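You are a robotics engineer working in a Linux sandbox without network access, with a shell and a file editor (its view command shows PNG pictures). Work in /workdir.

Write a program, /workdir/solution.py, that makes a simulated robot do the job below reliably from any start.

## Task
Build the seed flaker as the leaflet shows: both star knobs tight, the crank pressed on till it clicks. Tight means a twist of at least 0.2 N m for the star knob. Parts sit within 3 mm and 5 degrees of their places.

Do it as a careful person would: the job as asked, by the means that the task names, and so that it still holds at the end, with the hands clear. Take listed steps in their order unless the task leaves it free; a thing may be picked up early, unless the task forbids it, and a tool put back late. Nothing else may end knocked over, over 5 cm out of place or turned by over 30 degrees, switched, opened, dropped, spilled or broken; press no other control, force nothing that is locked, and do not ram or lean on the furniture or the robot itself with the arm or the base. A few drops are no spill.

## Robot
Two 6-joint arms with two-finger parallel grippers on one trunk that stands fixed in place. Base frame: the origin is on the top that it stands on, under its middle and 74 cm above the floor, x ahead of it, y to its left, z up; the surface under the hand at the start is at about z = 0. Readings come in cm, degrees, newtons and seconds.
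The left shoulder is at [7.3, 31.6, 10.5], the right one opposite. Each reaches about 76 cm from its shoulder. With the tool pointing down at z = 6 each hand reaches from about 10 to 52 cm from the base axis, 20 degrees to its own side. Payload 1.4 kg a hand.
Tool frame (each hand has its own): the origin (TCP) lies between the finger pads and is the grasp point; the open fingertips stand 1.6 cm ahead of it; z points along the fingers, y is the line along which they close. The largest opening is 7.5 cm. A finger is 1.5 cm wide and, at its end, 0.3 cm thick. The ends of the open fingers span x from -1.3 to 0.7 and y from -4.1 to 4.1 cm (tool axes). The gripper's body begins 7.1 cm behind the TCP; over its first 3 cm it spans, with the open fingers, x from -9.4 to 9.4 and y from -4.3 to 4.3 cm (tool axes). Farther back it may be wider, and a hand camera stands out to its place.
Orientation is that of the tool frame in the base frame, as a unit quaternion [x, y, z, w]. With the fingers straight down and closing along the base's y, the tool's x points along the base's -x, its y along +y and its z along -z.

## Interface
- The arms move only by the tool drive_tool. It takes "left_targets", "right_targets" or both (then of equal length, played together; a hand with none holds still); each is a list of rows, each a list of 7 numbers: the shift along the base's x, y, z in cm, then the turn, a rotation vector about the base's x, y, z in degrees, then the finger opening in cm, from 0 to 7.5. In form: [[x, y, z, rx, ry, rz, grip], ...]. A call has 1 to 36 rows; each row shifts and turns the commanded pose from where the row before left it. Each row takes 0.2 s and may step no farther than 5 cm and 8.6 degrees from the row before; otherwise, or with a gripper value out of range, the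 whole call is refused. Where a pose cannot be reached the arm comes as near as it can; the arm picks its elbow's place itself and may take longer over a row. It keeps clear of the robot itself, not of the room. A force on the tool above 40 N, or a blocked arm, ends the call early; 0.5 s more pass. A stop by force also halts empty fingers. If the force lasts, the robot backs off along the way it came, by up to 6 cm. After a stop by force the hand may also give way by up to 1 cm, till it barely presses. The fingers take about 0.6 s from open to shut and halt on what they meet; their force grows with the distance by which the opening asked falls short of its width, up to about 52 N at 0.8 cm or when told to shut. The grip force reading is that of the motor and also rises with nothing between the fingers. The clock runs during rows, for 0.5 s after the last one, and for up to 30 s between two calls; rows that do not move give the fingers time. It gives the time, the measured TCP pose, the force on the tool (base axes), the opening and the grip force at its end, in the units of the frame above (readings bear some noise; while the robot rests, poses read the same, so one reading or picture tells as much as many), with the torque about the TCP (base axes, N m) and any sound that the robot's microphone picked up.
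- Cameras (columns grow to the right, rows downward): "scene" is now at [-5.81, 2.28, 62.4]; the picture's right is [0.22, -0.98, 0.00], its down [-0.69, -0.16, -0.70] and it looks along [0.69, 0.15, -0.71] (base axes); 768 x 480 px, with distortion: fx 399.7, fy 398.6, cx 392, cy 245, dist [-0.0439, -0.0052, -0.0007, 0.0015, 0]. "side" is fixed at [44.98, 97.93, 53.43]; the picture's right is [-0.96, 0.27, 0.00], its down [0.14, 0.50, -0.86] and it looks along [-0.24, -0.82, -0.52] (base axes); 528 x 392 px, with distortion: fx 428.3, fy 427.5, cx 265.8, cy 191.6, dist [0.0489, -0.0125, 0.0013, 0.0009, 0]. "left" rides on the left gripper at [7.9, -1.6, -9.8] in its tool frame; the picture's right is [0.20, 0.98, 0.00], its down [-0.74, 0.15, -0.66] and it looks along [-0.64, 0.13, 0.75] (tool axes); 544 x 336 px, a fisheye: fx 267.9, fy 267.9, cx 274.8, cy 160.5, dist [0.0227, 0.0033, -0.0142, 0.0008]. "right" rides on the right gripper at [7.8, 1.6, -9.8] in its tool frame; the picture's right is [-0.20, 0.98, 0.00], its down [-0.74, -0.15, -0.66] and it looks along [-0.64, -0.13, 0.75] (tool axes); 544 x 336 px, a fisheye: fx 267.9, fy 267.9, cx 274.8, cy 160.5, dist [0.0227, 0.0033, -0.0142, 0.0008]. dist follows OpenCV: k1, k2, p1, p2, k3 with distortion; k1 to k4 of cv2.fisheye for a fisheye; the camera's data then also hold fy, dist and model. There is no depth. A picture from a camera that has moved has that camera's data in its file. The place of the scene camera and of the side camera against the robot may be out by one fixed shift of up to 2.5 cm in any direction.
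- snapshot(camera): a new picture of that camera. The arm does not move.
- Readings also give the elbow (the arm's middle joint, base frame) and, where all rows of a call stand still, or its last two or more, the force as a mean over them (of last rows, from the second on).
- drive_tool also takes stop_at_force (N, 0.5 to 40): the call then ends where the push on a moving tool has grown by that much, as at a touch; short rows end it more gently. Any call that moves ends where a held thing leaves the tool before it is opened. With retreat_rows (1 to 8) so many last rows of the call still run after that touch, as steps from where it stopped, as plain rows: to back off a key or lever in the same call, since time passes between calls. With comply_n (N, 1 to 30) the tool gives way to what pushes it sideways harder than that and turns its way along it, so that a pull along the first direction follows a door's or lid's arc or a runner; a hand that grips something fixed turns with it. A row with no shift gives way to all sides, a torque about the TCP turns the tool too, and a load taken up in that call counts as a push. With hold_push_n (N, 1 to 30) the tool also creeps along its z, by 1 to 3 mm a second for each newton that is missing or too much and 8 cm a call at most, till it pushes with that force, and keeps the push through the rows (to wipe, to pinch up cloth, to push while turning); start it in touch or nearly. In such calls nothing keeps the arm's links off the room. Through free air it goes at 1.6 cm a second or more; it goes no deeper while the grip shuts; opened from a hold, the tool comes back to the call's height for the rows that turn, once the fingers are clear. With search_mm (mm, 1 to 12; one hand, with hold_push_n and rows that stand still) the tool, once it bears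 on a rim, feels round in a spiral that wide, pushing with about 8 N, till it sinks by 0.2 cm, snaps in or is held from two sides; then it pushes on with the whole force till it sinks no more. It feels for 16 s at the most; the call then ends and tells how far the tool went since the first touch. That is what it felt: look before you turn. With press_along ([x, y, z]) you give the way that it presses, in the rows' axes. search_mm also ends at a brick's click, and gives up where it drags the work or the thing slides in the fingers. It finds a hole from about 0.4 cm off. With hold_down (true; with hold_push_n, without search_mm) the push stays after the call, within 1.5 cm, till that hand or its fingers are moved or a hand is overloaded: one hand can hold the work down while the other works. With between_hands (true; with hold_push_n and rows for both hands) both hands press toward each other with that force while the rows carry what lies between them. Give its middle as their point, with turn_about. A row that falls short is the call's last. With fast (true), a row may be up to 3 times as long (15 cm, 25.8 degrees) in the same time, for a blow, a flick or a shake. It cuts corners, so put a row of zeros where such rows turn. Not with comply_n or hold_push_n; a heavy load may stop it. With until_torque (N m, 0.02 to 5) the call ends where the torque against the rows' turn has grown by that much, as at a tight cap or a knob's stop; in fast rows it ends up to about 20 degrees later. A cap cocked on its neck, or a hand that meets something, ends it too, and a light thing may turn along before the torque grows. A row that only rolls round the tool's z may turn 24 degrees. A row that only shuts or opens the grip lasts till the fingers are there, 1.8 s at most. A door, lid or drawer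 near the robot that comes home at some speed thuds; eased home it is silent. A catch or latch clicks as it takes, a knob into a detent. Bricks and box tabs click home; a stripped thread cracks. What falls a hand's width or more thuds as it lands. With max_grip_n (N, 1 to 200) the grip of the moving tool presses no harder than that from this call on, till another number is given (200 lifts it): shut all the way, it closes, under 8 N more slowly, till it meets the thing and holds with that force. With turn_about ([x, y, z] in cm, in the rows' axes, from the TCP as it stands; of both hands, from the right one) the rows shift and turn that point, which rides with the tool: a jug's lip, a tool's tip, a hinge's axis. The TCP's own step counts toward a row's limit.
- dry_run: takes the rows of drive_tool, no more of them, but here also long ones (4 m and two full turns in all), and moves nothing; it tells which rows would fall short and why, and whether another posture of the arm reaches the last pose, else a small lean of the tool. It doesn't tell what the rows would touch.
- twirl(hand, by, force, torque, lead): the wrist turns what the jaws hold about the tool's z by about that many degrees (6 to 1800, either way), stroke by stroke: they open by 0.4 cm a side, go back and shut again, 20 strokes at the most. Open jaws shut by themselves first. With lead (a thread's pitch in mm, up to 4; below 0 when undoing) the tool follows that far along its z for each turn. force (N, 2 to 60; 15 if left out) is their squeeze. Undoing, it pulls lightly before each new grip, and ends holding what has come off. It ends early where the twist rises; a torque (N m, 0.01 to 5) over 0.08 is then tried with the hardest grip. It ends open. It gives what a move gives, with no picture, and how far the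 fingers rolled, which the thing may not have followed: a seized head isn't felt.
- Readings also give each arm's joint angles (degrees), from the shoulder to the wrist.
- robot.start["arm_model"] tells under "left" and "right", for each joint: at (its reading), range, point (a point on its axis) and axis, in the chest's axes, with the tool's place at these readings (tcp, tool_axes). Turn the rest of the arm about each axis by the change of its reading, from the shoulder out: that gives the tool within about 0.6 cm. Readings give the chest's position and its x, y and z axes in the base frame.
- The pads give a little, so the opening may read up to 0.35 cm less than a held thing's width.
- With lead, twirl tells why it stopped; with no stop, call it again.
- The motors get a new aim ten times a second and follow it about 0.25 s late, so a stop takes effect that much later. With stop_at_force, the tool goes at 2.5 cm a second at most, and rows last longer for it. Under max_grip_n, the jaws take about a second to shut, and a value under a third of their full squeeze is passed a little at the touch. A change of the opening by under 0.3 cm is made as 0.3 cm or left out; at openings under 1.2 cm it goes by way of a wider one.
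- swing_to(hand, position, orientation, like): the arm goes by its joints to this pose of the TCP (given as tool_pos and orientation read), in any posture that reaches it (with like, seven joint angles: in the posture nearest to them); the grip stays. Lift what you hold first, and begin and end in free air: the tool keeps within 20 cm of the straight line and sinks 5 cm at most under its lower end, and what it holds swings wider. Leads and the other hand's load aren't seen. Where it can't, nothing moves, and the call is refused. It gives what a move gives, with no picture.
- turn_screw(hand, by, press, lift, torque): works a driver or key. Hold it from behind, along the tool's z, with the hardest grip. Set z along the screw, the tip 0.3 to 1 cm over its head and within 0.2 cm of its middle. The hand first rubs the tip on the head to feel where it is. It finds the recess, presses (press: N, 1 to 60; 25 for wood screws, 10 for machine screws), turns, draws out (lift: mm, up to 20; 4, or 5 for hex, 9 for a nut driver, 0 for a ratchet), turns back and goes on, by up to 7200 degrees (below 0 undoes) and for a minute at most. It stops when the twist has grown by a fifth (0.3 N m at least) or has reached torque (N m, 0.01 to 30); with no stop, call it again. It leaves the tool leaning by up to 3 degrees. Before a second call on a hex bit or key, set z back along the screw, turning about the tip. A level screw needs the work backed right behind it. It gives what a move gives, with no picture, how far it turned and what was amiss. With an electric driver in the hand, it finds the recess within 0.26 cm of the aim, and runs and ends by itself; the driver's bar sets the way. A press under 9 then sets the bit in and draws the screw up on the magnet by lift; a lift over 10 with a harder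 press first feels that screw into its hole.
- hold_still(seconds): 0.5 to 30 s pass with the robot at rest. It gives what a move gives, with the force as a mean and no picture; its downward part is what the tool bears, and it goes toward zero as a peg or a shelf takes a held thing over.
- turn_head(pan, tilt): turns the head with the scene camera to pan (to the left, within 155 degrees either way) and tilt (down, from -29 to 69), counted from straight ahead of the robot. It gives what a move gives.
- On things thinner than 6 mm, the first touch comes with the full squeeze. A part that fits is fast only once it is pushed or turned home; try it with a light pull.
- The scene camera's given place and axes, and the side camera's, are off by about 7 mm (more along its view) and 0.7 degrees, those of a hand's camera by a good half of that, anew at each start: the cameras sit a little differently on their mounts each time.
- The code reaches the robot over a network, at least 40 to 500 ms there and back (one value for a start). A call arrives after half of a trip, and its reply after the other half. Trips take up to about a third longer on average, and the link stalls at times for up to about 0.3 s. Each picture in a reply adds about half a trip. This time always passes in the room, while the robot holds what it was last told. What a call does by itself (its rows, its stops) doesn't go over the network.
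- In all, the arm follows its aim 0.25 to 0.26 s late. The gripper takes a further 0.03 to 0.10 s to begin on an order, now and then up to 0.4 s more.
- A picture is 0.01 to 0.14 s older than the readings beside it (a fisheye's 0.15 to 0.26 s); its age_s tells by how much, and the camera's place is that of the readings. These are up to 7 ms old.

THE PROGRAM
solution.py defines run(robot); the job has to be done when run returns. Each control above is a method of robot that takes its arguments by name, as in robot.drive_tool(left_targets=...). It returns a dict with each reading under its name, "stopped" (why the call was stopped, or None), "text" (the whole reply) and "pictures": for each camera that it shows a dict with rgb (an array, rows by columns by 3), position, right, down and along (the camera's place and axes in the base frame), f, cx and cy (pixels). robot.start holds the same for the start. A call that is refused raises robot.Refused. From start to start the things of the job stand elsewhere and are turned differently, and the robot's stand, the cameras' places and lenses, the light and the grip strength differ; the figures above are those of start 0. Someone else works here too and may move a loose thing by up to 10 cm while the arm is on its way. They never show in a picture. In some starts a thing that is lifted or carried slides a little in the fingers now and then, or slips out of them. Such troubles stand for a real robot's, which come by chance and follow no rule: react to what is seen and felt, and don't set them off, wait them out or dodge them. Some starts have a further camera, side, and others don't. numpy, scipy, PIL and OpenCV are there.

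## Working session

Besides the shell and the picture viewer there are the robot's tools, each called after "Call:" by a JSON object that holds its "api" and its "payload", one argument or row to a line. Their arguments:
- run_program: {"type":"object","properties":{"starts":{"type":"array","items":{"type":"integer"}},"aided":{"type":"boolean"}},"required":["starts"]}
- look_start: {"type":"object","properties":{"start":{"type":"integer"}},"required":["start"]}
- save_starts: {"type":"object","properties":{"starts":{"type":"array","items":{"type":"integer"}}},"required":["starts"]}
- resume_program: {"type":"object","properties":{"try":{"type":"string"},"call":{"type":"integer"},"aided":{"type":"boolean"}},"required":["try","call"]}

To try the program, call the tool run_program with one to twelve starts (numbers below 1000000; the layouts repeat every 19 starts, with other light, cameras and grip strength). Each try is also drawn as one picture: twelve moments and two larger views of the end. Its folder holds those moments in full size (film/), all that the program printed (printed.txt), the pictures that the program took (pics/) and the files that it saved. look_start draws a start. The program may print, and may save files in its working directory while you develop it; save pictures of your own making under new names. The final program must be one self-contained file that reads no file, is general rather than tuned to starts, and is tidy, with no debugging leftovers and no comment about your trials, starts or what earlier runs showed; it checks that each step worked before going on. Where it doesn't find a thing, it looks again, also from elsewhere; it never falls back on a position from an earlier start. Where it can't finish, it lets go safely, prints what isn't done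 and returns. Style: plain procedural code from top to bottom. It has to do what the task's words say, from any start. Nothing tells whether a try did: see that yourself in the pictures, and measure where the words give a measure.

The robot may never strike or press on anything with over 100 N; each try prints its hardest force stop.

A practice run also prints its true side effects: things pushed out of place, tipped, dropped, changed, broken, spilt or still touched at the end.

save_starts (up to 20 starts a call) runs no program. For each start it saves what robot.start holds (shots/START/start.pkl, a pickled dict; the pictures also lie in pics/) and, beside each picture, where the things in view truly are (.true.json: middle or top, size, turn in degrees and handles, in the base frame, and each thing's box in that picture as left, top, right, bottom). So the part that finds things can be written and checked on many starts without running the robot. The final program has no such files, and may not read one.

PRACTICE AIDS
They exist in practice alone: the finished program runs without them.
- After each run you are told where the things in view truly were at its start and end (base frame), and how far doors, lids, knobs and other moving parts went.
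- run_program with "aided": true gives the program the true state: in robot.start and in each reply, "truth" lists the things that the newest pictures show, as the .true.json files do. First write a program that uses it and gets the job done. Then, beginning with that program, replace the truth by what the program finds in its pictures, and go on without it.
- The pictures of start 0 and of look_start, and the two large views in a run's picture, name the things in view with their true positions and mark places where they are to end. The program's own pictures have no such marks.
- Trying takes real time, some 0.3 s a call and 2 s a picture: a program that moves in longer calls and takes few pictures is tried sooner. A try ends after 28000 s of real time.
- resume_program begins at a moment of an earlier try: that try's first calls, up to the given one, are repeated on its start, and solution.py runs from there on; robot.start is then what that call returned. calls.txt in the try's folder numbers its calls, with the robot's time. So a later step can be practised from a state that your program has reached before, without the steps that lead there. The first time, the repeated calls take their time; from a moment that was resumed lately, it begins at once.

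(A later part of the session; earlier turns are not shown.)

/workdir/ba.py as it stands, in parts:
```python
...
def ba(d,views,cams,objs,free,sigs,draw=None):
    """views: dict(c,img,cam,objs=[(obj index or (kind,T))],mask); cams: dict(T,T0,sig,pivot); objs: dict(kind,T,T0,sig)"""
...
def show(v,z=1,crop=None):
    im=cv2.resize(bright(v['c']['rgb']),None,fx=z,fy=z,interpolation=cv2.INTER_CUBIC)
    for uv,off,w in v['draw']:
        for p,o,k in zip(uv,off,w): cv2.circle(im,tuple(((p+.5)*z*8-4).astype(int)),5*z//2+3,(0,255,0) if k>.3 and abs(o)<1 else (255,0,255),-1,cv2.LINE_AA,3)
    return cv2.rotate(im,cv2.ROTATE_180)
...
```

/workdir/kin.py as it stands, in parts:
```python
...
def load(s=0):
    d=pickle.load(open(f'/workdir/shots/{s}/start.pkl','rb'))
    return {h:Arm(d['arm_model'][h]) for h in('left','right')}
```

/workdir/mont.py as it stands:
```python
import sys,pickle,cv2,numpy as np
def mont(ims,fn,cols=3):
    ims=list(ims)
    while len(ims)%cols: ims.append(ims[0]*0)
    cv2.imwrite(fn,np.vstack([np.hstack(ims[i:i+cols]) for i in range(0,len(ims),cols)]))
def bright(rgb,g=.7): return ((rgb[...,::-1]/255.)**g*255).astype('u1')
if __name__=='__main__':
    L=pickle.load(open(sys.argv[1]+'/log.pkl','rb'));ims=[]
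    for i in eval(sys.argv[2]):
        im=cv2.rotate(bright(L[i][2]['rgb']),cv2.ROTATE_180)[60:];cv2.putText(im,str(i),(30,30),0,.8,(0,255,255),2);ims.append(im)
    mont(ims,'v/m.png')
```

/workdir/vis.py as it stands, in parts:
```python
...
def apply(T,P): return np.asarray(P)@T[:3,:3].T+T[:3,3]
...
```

```bash
cd /workdir
cat > ba_r.py <<'EOF'
from ba import *
d,views,cams,objs=pickle.load(open('ba1.pkl','rb'))
keep=[i for i in range(len(views)) if i!=17]
d.update(ph=14.0,pr=.3,c1=1.4,c2=1.8,cr=1.05,cl=5.5,c3=5.3,h4=3.25,h3=3.5,h2=3.5,rs=.5)
objs[17]['T']=objs[17]['T0']=at(40.5,2.6,1.45,-90)
views=[views[i] for i in keep]
ba(d,views,cams,objs,['ph','pr','c1','c2','cr','cl','c3','cg','cg0','cg1','cw','cb','h0','h1','h2','h3','h4','hz1','hz2','rs','gy','gw','gx','gz','h'],[2,2,1.5,1.5,1,1,1,.8,.8])
print(objs[17]['T'])
T=views[0]
def z(i,P,s=45):
    v=views[keep.index(i)];u=pix(v['c'],apply(inv(cams[i]['T']),P));im=show(v,4);x,y=(544-u[0])*4,(336-u[1])*4
    return cv2.getRectSubPix(im,(400,400),(x,y))
mont([z(9,[44.5,45.5,13]),z(16,[44.5,39,12]),z(21,[43,1,1.4]),z(36,[43,1,1.4]),z(37,[43,1,1.4]),z(41,[49.7,-21.7,4]),z(32,[26.5,-6,2]),z(28,[26,-17.5,1])],'v/m.png',4)
EOF
python3 ba_r.py
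```

```text
n 13224 mad 0.19336403161287308
ph=13.985(27) pr=0.266(7) c1=1.480(16) c2=1.951(17) cr=1.097(7) cl=5.500(21) c3=5.449(26) cg=1.133(18) cg0=0.898(24) cg1=0.769(14) cw=0.880(9) cb=0.540(20) h0=1.572(18) h1=2.127(31) h2=3.584(18) h3=3.467(14) h4=3.440(15) hz1=2.941(63) hz2=5.132(39) rs=0.464(4) gy=3.934(7) gw=0.263(6) gx=0.246(14) gz=5.484(25) h=11.488(10)
[[-0.022  1.     0.009 40.553]
 [-1.    -0.022 -0.011  2.528]
 [-0.011 -0.009  1.     1.524]
 [ 0.     0.     0.     1.   ]]
```

View /workdir/v/m.png

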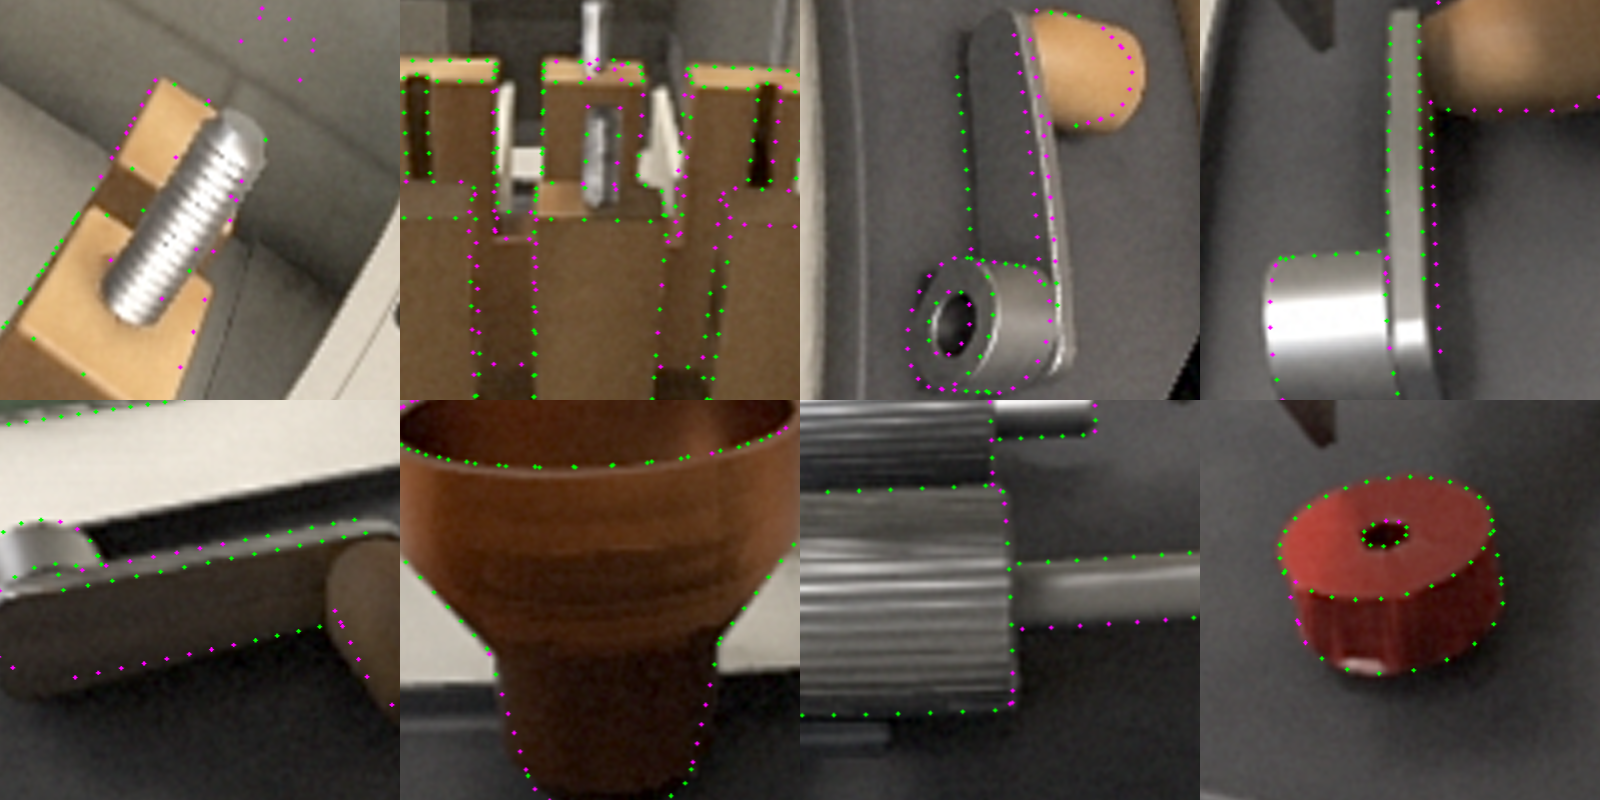

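```bash
cd /workdir; ls -la; wc -l *.py
```

```text
total 240956
drwxr-xr-x  8 agent agent      4096 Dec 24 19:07 .
drwxr-xr-x 22 root  root       4096 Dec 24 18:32 ..
drwxr-xr-x  2 agent agent      4096 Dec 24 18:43 __pycache__
-rw-r--r--  1 agent agent      3533 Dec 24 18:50 ba.py
-rw-r--r--  1 agent agent 122967582 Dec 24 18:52 ba0.pkl
-rw-r--r--  1 agent agent 123641946 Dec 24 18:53 ba1.pkl
-rw-r--r--  1 agent agent      1907 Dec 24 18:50 ba_f.py
-rw-r--r--  1 agent agent      3019 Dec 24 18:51 ba_p.py
-rw-r--r--  1 agent agent       924 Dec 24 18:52 ba_q.py
-rw-r--r--  1 agent agent       839 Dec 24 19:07 ba_r.py
-rw-r--r--  1 agent agent      1433 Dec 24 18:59 cal.py
-rw-r--r--  1 agent agent      1542 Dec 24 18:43 dev.py
-rw-r--r--  1 agent agent      1806 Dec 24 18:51 fing.pkl
-rw-r--r--  1 agent agent       394 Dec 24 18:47 fing.py
-rw-r--r--  1 agent agent      1556 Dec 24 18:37 geo.py
-rw-r--r--  1 agent agent      1703 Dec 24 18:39 kin.py
-rw-r--r--  1 agent agent       559 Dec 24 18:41 leaf.py
-rw-r--r--  1 agent agent      6870 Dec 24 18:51 models.py
-rw-r--r--  1 agent agent       557 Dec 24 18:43 mont.py
drwxr-xr-x  2 agent agent      4096 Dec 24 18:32 pics
drwxr-xr-x  8 agent agent      4096 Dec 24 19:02 runs
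drwxr-xr-x 21 agent agent      4096 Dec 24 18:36 shots
-rw-r--r--  1 agent agent      1756 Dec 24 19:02 solution.py
drwxr-xr-x  3 agent agent      4096 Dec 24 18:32 start0
-rw-r--r--  1 agent agent      1503 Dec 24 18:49 t1.py
-rw-r--r--  1 agent agent      1293 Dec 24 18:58 t2.py
drwxr-xr-x  2 agent agent      4096 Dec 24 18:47 v
-rw-r--r--  1 agent agent      4049 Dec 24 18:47 vis.py
   55 ba.py
   32 ba_f.py
   38 ba_p.py
   13 ba_q.py
   13 ba_r.py
   23 cal.py
   29 dev.py
    8 fing.py
   32 geo.py
   34 kin.py
    7 leaf.py
  110 models.py
   11 mont.py
   31 solution.py
   25 t1.py
   20 t2.py
   83 vis.py
  564 total
```

```bash
cd /workdir; cat kin.py dev.py vis.py models.py
```

```text
import numpy as np, pickle
from scipy.spatial.transform import Rotation as Rot
J=[0,1,3,4,5,6]
DOWN=np.diag([-1.,1,-1])
def rot(v): return Rot.from_rotvec(np.asarray(v,float),degrees=True).as_matrix()
def rv(R): return Rot.from_matrix(R).as_rotvec(degrees=True)
def Rx(a): return rot([a,0,0])
def Ry(a): return rot([0,a,0])
def Rz(a): return rot([0,0,a])
class Arm:
    def __init__(s,m,chest=(0,0,10.5)):
        s.at=np.array(m['at'])[J]; s.rng=np.array(m['range'])[J]; s.pt=np.array(m['point'])[J]+chest
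        s.ax=np.array(m['axis'])[J]; s.ax/=np.linalg.norm(s.ax,axis=1,keepdims=True)
        s.tcp=np.array(m['tcp'])+chest; s.R0=Rot.from_matrix(np.array(m['tool_axes']).T).as_matrix()
    def fk(s,q,full=False):
        R=np.eye(3);t=np.zeros(3);P=[];A=[]
        for i in range(6):
            P.append(R@s.pt[i]+t);A.append(R@s.ax[i])
            Q=rot(s.ax[i]*(q[i]-s.at[i])); t=t+R@(s.pt[i]-Q@s.pt[i]); R=R@Q
        if full: return R@s.tcp+t,R@s.R0,np.array(P),np.array(A)
        return R@s.tcp+t,R@s.R0
    def jac(s,q):
        p,R,P,A=s.fk(q,True)
        return p,R,np.vstack([np.cross(A,p-P).T*np.pi/180,A.T])
    def ik(s,p,R,q0=None,lim=True):
        q=np.array(s.at if q0 is None else q0,float);W=np.array([1,1,1,.3,.3,.3])
        for _ in range(60):
            a,B,Jm=s.jac(q); e=np.r_[p-a,rv(R@B.T)]*W; Jm=Jm*W[:,None]
            if np.abs(e).max()<1e-3: break
            d=np.linalg.solve(Jm.T@Jm+1e-4*np.eye(6),Jm.T@e); q=q+d*min(1,20/np.abs(d).max())
        return q,np.linalg.norm(e),np.minimum(q-s.rng[:,0],s.rng[:,1]-q).min()
def load(s=0):
    d=pickle.load(open(f'/workdir/shots/{s}/start.pkl','rb'))
    return {h:Arm(d['arm_model'][h]) for h in('left','right')}
import numpy as np, time, sys
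sys.path.insert(0,'/workdir')
from kin import *
from geo import *
np.set_printoptions(precision=2,suppress=True,linewidth=160)
class D:
    def __init__(s,robot):
        s.r=robot;s.o=robot.start;s.arm=load(0);s.g={h:s.o[h+'_grip_width'] for h in('left','right')}
    def pose(s,h): return np.array(s.o[h+'_tool_pos']),Rot.from_quat(s.o[h+'_orientation']).as_matrix()
    def q(s,h): return np.array(s.o[h+'_joint angles'])[J]
    def rel(s,h,d,r=(0,0,0),g=None,step=3,still=2,**k):
        if g is not None: s.g[h]=g
        g=s.g[h];d=np.array(d,float);r=np.array(r,float)
        n=int(max(1,np.ceil(np.linalg.norm(d)/step),np.ceil(np.linalg.norm(r)/7)))
        rows=[[*(d/n),*(r/n),g]]*n+[[0,0,0,0,0,0,g]]*still
        s.o=s.r.drive_tool(**{h+'_targets':[[float(x) for x in q] for q in rows]},**k)
        return s.o
    def go(s,h,p,R,g=None,**k):
        a,B=s.pose(h);p=np.array(p,float)
        q,e,m=s.arm[h].ik(p,R,s.q(h))
        o=s.rel(h,p-a,rv(R@B.T),g,**k);a,B=s.pose(h)
        print('go',h,p,'err',a-p,rv(B@R.T),'marg %.0f'%m,o['stopped'],[k for k in o if 'reach' in k])
        return o
    def snap(s,c): return s.r.snapshot(camera=c)['pictures'][c]
    def T(s,az,tilt,roll=0): return Rz(az)@Ry(-tilt)@DOWN@Rz(roll)
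    def view(s,h,p,az,tilt,roll=0,n=1):
        s.go(h,p,s.T(az,tilt,roll)); c=s.snap(h); s.log=getattr(s,'log',[]); s.log.append((h,{k:v for k,v in s.o.items() if k!='pictures'},c)); return c
    def save(s):
        import pickle; pickle.dump(s.log,open('log.pkl','wb'))
import numpy as np, cv2
from scipy.spatial.transform import Rotation as Rot
from scipy.spatial import ConvexHull, cKDTree

def frame(p=(0,0,0),r=(0,0,0)):
    T=np.eye(4);T[:3,3]=p
    T[:3,:3]=r if np.ndim(r)==2 else Rot.from_rotvec(r,degrees=True).as_matrix()
    return T
def at(x,y,z,yaw=0): return frame((x,y,z),(0,0,yaw))
inv=np.linalg.inv
def apply(T,P): return np.asarray(P)@T[:3,:3].T+T[:3,3]
def rotvec(T): return Rot.from_matrix(T[:3,:3]).as_rotvec(degrees=True)
def camT(c): return frame(c['position'],Rot.from_matrix(np.array([c['right'],c['down'],c['along']]).T).as_matrix())
def pix(c,q):
    d=c['dist']
    if c['model']=='fisheye':
        r=np.hypot(q[...,0],q[...,1])+1e-9;t=np.arctan2(r,q[...,2]);t2=t*t
        s=t*(1+t2*(d[0]+t2*(d[1]+t2*(d[2]+t2*d[3]))))/r
        s=np.where(t<1.3,s,1e3)
        x,y=q[...,0]*s,q[...,1]*s
    else:
        z=np.maximum(q[...,2],1e-3);a,b=np.clip(q[...,0]/z,-1.6,1.6),np.clip(q[...,1]/z,-1.6,1.6);r2=a*a+b*b;k=1+r2*(d[0]+r2*(d[1]+r2*d[4]))
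        x=a*k+2*d[2]*a*b+d[3]*(r2+2*a*a);y=b*k+d[2]*(r2+2*b*b)+2*d[3]*a*b
    return np.stack([c['f']*x+c['cx'],c['fy']*y+c['cy']],-1)

# ---- shapes
def box(x0,x1,y0,y1,z0,z1):
    return np.array([[x,y,z] for x in(x0,x1) for y in(y0,y1) for z in(z0,z1)],float)
def line(a,b,n):
    a,b=np.array(a,float),np.array(b,float)
    s=(np.arange(n)[:,None]+.5)/n
    return np.c_[a+(b-a)*s,np.tile((b-a)/np.linalg.norm(b-a),(n,1))]
def ring(T,r,n,a0=0,a1=360):
    a=np.radians(a0+(a1-a0)*(np.arange(n)+.5)/n);c,s=np.cos(a),np.sin(a)
    return np.c_[apply(T,np.c_[r*c,r*s,0*a]),np.c_[-s,c,0*a]@T[:3,:3].T]
def planes(V):
    E=ConvexHull(V).equations
    return E[np.unique(E.round(4),axis=0,return_index=True)[1]]
def hidden(P,eye,solids,grow=-.03):
    if not solids: return np.zeros(len(P),bool)
    E=np.vstack(solids).astype('f4');idx=np.cumsum([0]+[len(s) for s in solids[:-1]])
    f=E[:,:3]@P.T.astype('f4')+(E[:,3:]-grow);g=(E[:,:3]@eye.astype('f4')+E[:,3]-grow)[:,None]
    t=f/np.where(np.abs(f-g)<1e-6,1e-6,f-g)
    t0=np.maximum.reduceat(np.where(f>0,np.where(g>0,2,t),0),idx)
    t1=np.minimum.reduceat(np.where((f<=0)&(g>0),t,1),idx)
    return (t0<t1).any(0)
def moved(E,T):
    n=E[:,:3]@T[:3,:3].T
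    return np.c_[n,E[:,3]-n@T[:3,3]]
def outline(part,eye):
    out=[part['edges']]
    for T,z0,r0,z1,r1,n in part['cones']:
        e=apply(inv(T),eye);c=(r0+(e[2]-z0)*(r1-r0)/(z1-z0))/np.hypot(e[0],e[1])
        for s in(-1,1):
            a=np.arctan2(e[1],e[0])+s*np.arccos(np.clip(c,-1,1));u=np.array([np.cos(a),np.sin(a),0])
            L=line(apply(T,u*r0+[0,0,z0]),apply(T,u*r1+[0,0,z1]),n)
            if abs(c)>=1: L[:,:3]=eye+[0,0,1e-3]
            out.append(L)
    return np.vstack(out)
def prep(rgb):
    return cv2.GaussianBlur(np.sqrt(rgb.astype('f4')/255+.01),(0,0),.7)
def sample(img,uv):
    m=uv.reshape(uv.shape[0],-1,2).astype('f4')
    return cv2.remap(img,m[...,0],m[...,1],cv2.INTER_LINEAR,borderMode=cv2.BORDER_REPLICATE).reshape(uv.shape[:-1]+img.shape[2:])
def inside(c,uv,m=4):
    h,w=c['rgb'].shape[:2]
    ok=(uv[...,0]>m)&(uv[...,0]<w-1-m)&(uv[...,1]>m)&(uv[...,1]<h-1-m)
    if c['model']=='fisheye': ok&=np.hypot(uv[...,0]-c['cx'],uv[...,1]-c['cy'])<275
    return ok
def normals(c,Q,Tn):
    uv=pix(c,Q);t=pix(c,Q+.02*Tn)-uv;L=np.linalg.norm(t,axis=1,keepdims=True)+1e-9;t=t/L
    return uv,np.c_[-t[:,1],t[:,0]],L[:,0]/.02
def profile(img,uv,n,reach,step=.5):
    s=np.arange(-reach-1,reach+1+step/2,step);t=np.c_[n[:,1],-n[:,0]]
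    pr=sum(sample(img,uv[:,None]+n[:,None]*s[:,None]+k*t[:,None]) for k in(-1.5,0,1.5))/3
    k=int(round(1/step))
    return s[k:-k],np.linalg.norm(pr[:,2*k:]-pr[:,:-2*k],axis=2)
def peak(s,g,sig,floor=.02):
    pk=np.zeros_like(g);pk[:,1:-1]=g[:,1:-1]*((g[:,1:-1]>=g[:,:-2])&(g[:,1:-1]>g[:,2:]))
    sc=pk/(pk+.06)*(pk>floor)*np.exp(-.5*(s/sig)**2)
    j=np.clip(sc.argmax(1),1,len(s)-2);i=np.arange(len(g));a,b,c=g[i,j-1],g[i,j],g[i,j+1]
    off=s[j]+(s[1]-s[0])*np.clip(.5*(a-c)/np.minimum(a-2*b+c,-1e-6),-.5,.5)
    return off,np.where(sc[i,j]>0,b*b/(b*b+.05**2),0)
from vis import *
ALONG_X=frame(r=(0,90,0)); ALONG_Y=frame(r=(-90,0,0))
def new(): return dict(edges=np.zeros((0,6)),solids=[],cones=[])
def add(p,*e): p['edges']=np.vstack([p['edges'],*e])
def path(p,pts,ns,close=True):
    for i,n in enumerate(ns):
        if n: add(p,line(pts[i],pts[(i+1)%len(pts)],n))
def prism(p,poly,vec,ns,nv):
    poly=np.array(poly,float)
    path(p,poly,ns);path(p,poly+vec,ns)
    for q,n in zip(poly,nv):
        if n: add(p,line(q,q+vec,n))
def cuboid(p,x0,x1,y0,y1,z0,z1,n,solid=True):
    prism(p,[(x0,y0,z0),(x1,y0,z0),(x1,y1,z0),(x0,y1,z0)],(0,0,z1-z0),[n[0],n[1]]*2,[n[2]]*4)
    if solid: p['solids'].append(planes(box(x0,x1,y0,y1,z0,z1)))
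def lathe(p,T,prof,nr,nl,solid=True):
    a=np.arange(16)*np.pi/8;u=np.c_[np.cos(a),np.sin(a)]
    for (z,r),n in zip(prof,nr):
        if n: add(p,ring(T@at(0,0,z),r,n))
    for (z0,r0),(z1,r1),n in zip(prof,prof[1:],nl):
        if n: p['cones'].append((T,z0,r0,z1,r1,n))
        if solid: p['solids'].append(planes(apply(T,np.vstack([np.c_[u*r0,0*a+z0],np.c_[u*r1,0*a+z1]]))))
def rounded(p,a,b,r,z0,z1,n,solid=True):
    for z in(z0,z1):
        for s in(-1,1):
            add(p,line((r-a,s*b,z),(a-r,s*b,z),n),line((s*a,r-b,z),(s*a,b-r,z),n))
        for k,(sx,sy) in enumerate(((1,1),(-1,1),(-1,-1),(1,-1))): add(p,ring(at(sx*(a-r),sy*(b-r),z),r,2,90*k,90*k+90))
    if solid:
        c=r*.6;p['solids'].append(planes(np.vstack([box(c-a,a-c,-b,b,z0,z1),box(-a,a,c-b,b-c,z0,z1)])))
def foot(d):
    p=new();rounded(p,d['fa'],d['fb'],d['fr'],0,d['fh'],24)
    for s in(-1,1):
        x0,x1=s*d['sx']-d['sw'],s*d['sx']+d['sw']
        path(p,[(x0,-d['sl'],d['fh']),(x1,-d['sl'],d['fh']),(x1,d['sl'],d['fh']),(x0,d['sl'],d['fh'])],[4,20,4,20])
    return p
def footin(d):
    p=foot(d);p['solids']=[planes(box(-7.4,7.4,s*d['sl'],s*6.4,0,d['fh'])) for s in(-1,1)]+[planes(box(x0,x1,-6.4,6.4,0,d['fh'])) for x0,x1 in((-7.4,-d['sx']-d['sw']),(d['sw']-d['sx'],d['sx']-d['sw']),(d['sx']+d['sw'],7.4))]
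    for s in(-1,1):
        x0,x1=s*d['sx']-d['sw'],s*d['sx']+d['sw']
        path(p,[(x0,-d['sl'],d['sz']),(x1,-d['sl'],d['sz']),(x1,d['sl'],d['sz']),(x0,d['sl'],d['sz'])],[4,20,4,20])
    return p
def side(d):
    # grooves on the +x face
    p=new();t,w,h=d['t'],d['w'],d['h'];n0,n1,nz=d['ny']-d['nw'],d['ny']+d['nw'],d['nz'];g0,g1,gx,gz=d['gy']-d['gw'],d['gy']+d['gw'],d['gx'],d['gz']
    cuboid(p,-t,t,-n0,n0,nz,h,(3,4,8))
    path(p,[(-t,-w,0),(t,-w,0),(t,w,0),(-t,w,0)],[3,18,3,18])
    p['edges']=p['edges'][p['edges'][:,2]!=nz]
    p['solids'].append(planes(box(-t,t,-w,w,0,gz)));p['solids'].append(planes(box(-t,t,-g0,g0,gz-1,nz)))
    for s in(-1,1):
        path(p,[(-t,s*n1,h),(t,s*n1,h),(t,s*g0,h),(gx,s*g0,h),(gx,s*g1,h),(t,s*g1,h),(t,s*w,h),(-t,s*w,h)],[3,3,1,1,1,1,3,6])
        path(p,[(-t,s*n0,nz),(t,s*n0,nz),(t,s*n1,nz),(-t,s*n1,nz)],[2,2,2,2])
        for x in(-t,t): add(p,line((x,s*w,0),(x,s*w,h),24),line((x,s*n1,nz),(x,s*n1,h),8))
        add(p,line((t,s*g0,gz),(t,s*g0,h),12),line((t,s*g1,gz),(t,s*g1,h),12),line((t,s*g0,gz),(t,s*g1,gz),2))
        p['solids']+=[planes(box(-t,t,s*n1,s*g0,gz,h)),planes(box(-t,gx,s*n1,s*w,gz-1,h)),planes(box(-t,t,s*g1,s*w,gz-1,h))]
    lathe(p,np.eye(4),[(h,d['pr']),(d['ph'],d['pr'])],[0,6],[5])
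    return p
def panel(d):
    p=new();cuboid(p,-3.7,3.7,-.2,.2,0,6,(16,1,14));return p
def block(d):
    p=new();a,b,c,e,h=d['ba'],d['bb'],d['bc'],d['be'],3
    H=[(-a,-b),(-c,-b),(-c,-e),(c,-e),(c,-b),(a,-b)];H+=[(-x,-y) for x,y in H]
    prism(p,[(x,y,0) for x,y in H],(0,0,h),[1,1,4,1,1,5]*2,[8,6,0,0,6,8]*2)
    p['solids']+=[planes(box(-a,a,-e,e,0,h)),planes(box(-a,-c,-b,b,0,h)),planes(box(c,a,-b,b,0,h))]
    return p
def top(d):
    p=new();rounded(p,d['ta'],d['tb'],d['tr'],0,1,18)
    add(p,ring(at(0,0,1),d['th'],28))
    for s in(-1,1): add(p,ring(at(s*d['tx'],0,1),d['ts'],10))
    return p
def roller(d,long):
    p=new();L=d['rl'];r=d['rs']
    lathe(p,ALONG_X,[(-L,d['rr']),(L,d['rr'])],[28,28],[14])
    lathe(p,ALONG_X,[(-5.2,r),(-L,r)],[10,0],[5]);lathe(p,ALONG_X,[(L,r),(8 if long else 5.2,r)],[0,10],[12 if long else 5])
    return p
def knob(d):
    p=new();lathe(p,np.eye(4),[(d['kz'],d['kr']),(1.6,d['kr'])],[20,28],[3]);add(p,ring(at(0,0,1.6),d['kh'],10));return p
def lid(d):
    p=new();lathe(p,np.eye(4),[(d['l0'],3.7),(d['l1'],3.7)],[40,40],[1]);lathe(p,np.eye(4),[(d['l1'],d['lr']),(3.4,d['lr'])],[0,16],[5]);return p
def hopper(d):
    p=new();lathe(p,np.eye(4),[(0,d['h0']),(d['hz1'],d['h1']),(d['hz2'],d['h2']),(7,d['h3'])],[20,0,0,44],[7,7,5]);add(p,ring(at(0,0,7),d['h4'],40));return p
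def drawer(d):
    # origin: bottom of the front plate's back face
    p=new();a,L,h,t=d['da'],d['dl'],d['dh'],d['dt']
    cuboid(p,-4,4,-d['dp'],0,0,3.6,(18,2,9))
    path(p,[(-a,0,h),(-a,L,h),(a,L,h),(a,0,h)],[18,14,18,0]);path(p,[(-a,0,0),(-a,L,0),(a,L,0),(a,0,0)],[18,14,18,0])
    path(p,[(t-a,.4,h),(t-a,L-t,h),(a-t,L-t,h),(a-t,.4,h)],[16,12,16,0])
    add(p,line((-a,L,0),(-a,L,h),8),line((a,L,0),(a,L,h),8));p['solids'].append(planes(box(-a,a,0,L,0,h)))
    lathe(p,at(0,0,d['dz'])@ALONG_Y,[(d['dl']-11.8,d['dr']),(-d['dp'],d['dq'])],[14,0],[4])
    return p
def crank(d):
    # origin: mouth of the bore, x along the bore, arm towards +y
    p=new()
    lathe(p,ALONG_X,[(0,d['cr']),(d['c1'],d['cr'])],[20,20],[5]);add(p,ring(ALONG_X,d['cb'],10))
    prism(p,[(d['c1'],0,-d['cw']),(d['c2'],0,-d['cw']),(d['c2'],0,d['cw']),(d['c1'],0,d['cw'])],(0,d['cl'],0),[0]*4,[14]*4)
    p['solids'].append(planes(box(d['c1'],d['c2'],-.8,d['cl']+.6,-d['cw'],d['cw'])))
    lathe(p,at(0,d['cl'],0)@ALONG_X,[(d['c2']+.1,d['cg0']),(d['c3']-1.2,d['cg']),(d['c3'],d['cg1'])],[0,0,14],[5,3])
    return p
def finger(d):
    p=new();V={k:np.array([d[k+'x'],d.get(k+'y',0),d[k+'z']]) for k in('A','B','C','D','E','K','S')}
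    add(p,line(V['A'],V['D'],30),line(V['B'],V['C'],30),line(V['A'],V['B'],5),line(V['E'],V['K'],14),line(V['K'],V['S'],20))
    p['solids']=[planes(np.array([V['A'],V['B'],V['C'],V['D'],V['E'],V['K']])),planes(np.array([V['K'],V['S'],V['C'],V['D']]))]
    return p
D0=dict(fa=7.5,fb=6.5,fr=1.,fh=2.6,sx=4.,sw=.76,sl=4.86,sz=1.,t=.7,w=4.8,h=11.2,ny=1.7,nw=.5,nz=7.6,gy=3.9,gw=.25,gx=.25,gz=5.2,pr=.3,ph=13.2,
 ba=1.05,bb=.8,bc=.75,be=.45,ta=5.2,tb=4.8,tr=.5,th=1.8,tx=4.,ts=.4,rl=3.,rs=.4,rr=1.6,kz=.5,kr=1.33,kh=.3,l0=.6,l1=1.3,lr=1.,
 h0=1.6,h1=1.8,h2=3.3,h3=3.45,h4=3.2,hz1=2.6,hz2=5.2,da=3.1,dl=9.,dh=3.3,dt=.35,dp=.7,dz=1.8,dr=.75,dq=.55,
 cr=.9,c1=1.4,c2=1.9,cw=.7,cl=6.,cb=.4,c3=5.,cg=1.,cg0=.75,cg1=.8,
 Ax=.4,Ay=0,By=0,Az=1.7,Bx=-.8,Bz=1.6,Cx=-4.3,Cy=.2,Cz=-3.4,Dx=1.,Dy=.25,Dz=-5.3,Ex=.5,Ey=.28,Ez=1.5,Kx=.7,Ky=.66,Kz=-1.2,Sx=.9,Sy=1.75,Sz=-4.3)
MAKE=dict(foot=footin,side=side,panel=panel,block=block,top=top,long=lambda d:roller(d,1),short=lambda d:roller(d,0),knob=knob,lid=lid,hopper=hopper,drawer=drawer,crank=crank,finger=finger)
def fingerT(g,s):
    T=at(0,s*g/2,0);T[1,1]=s;return T
```

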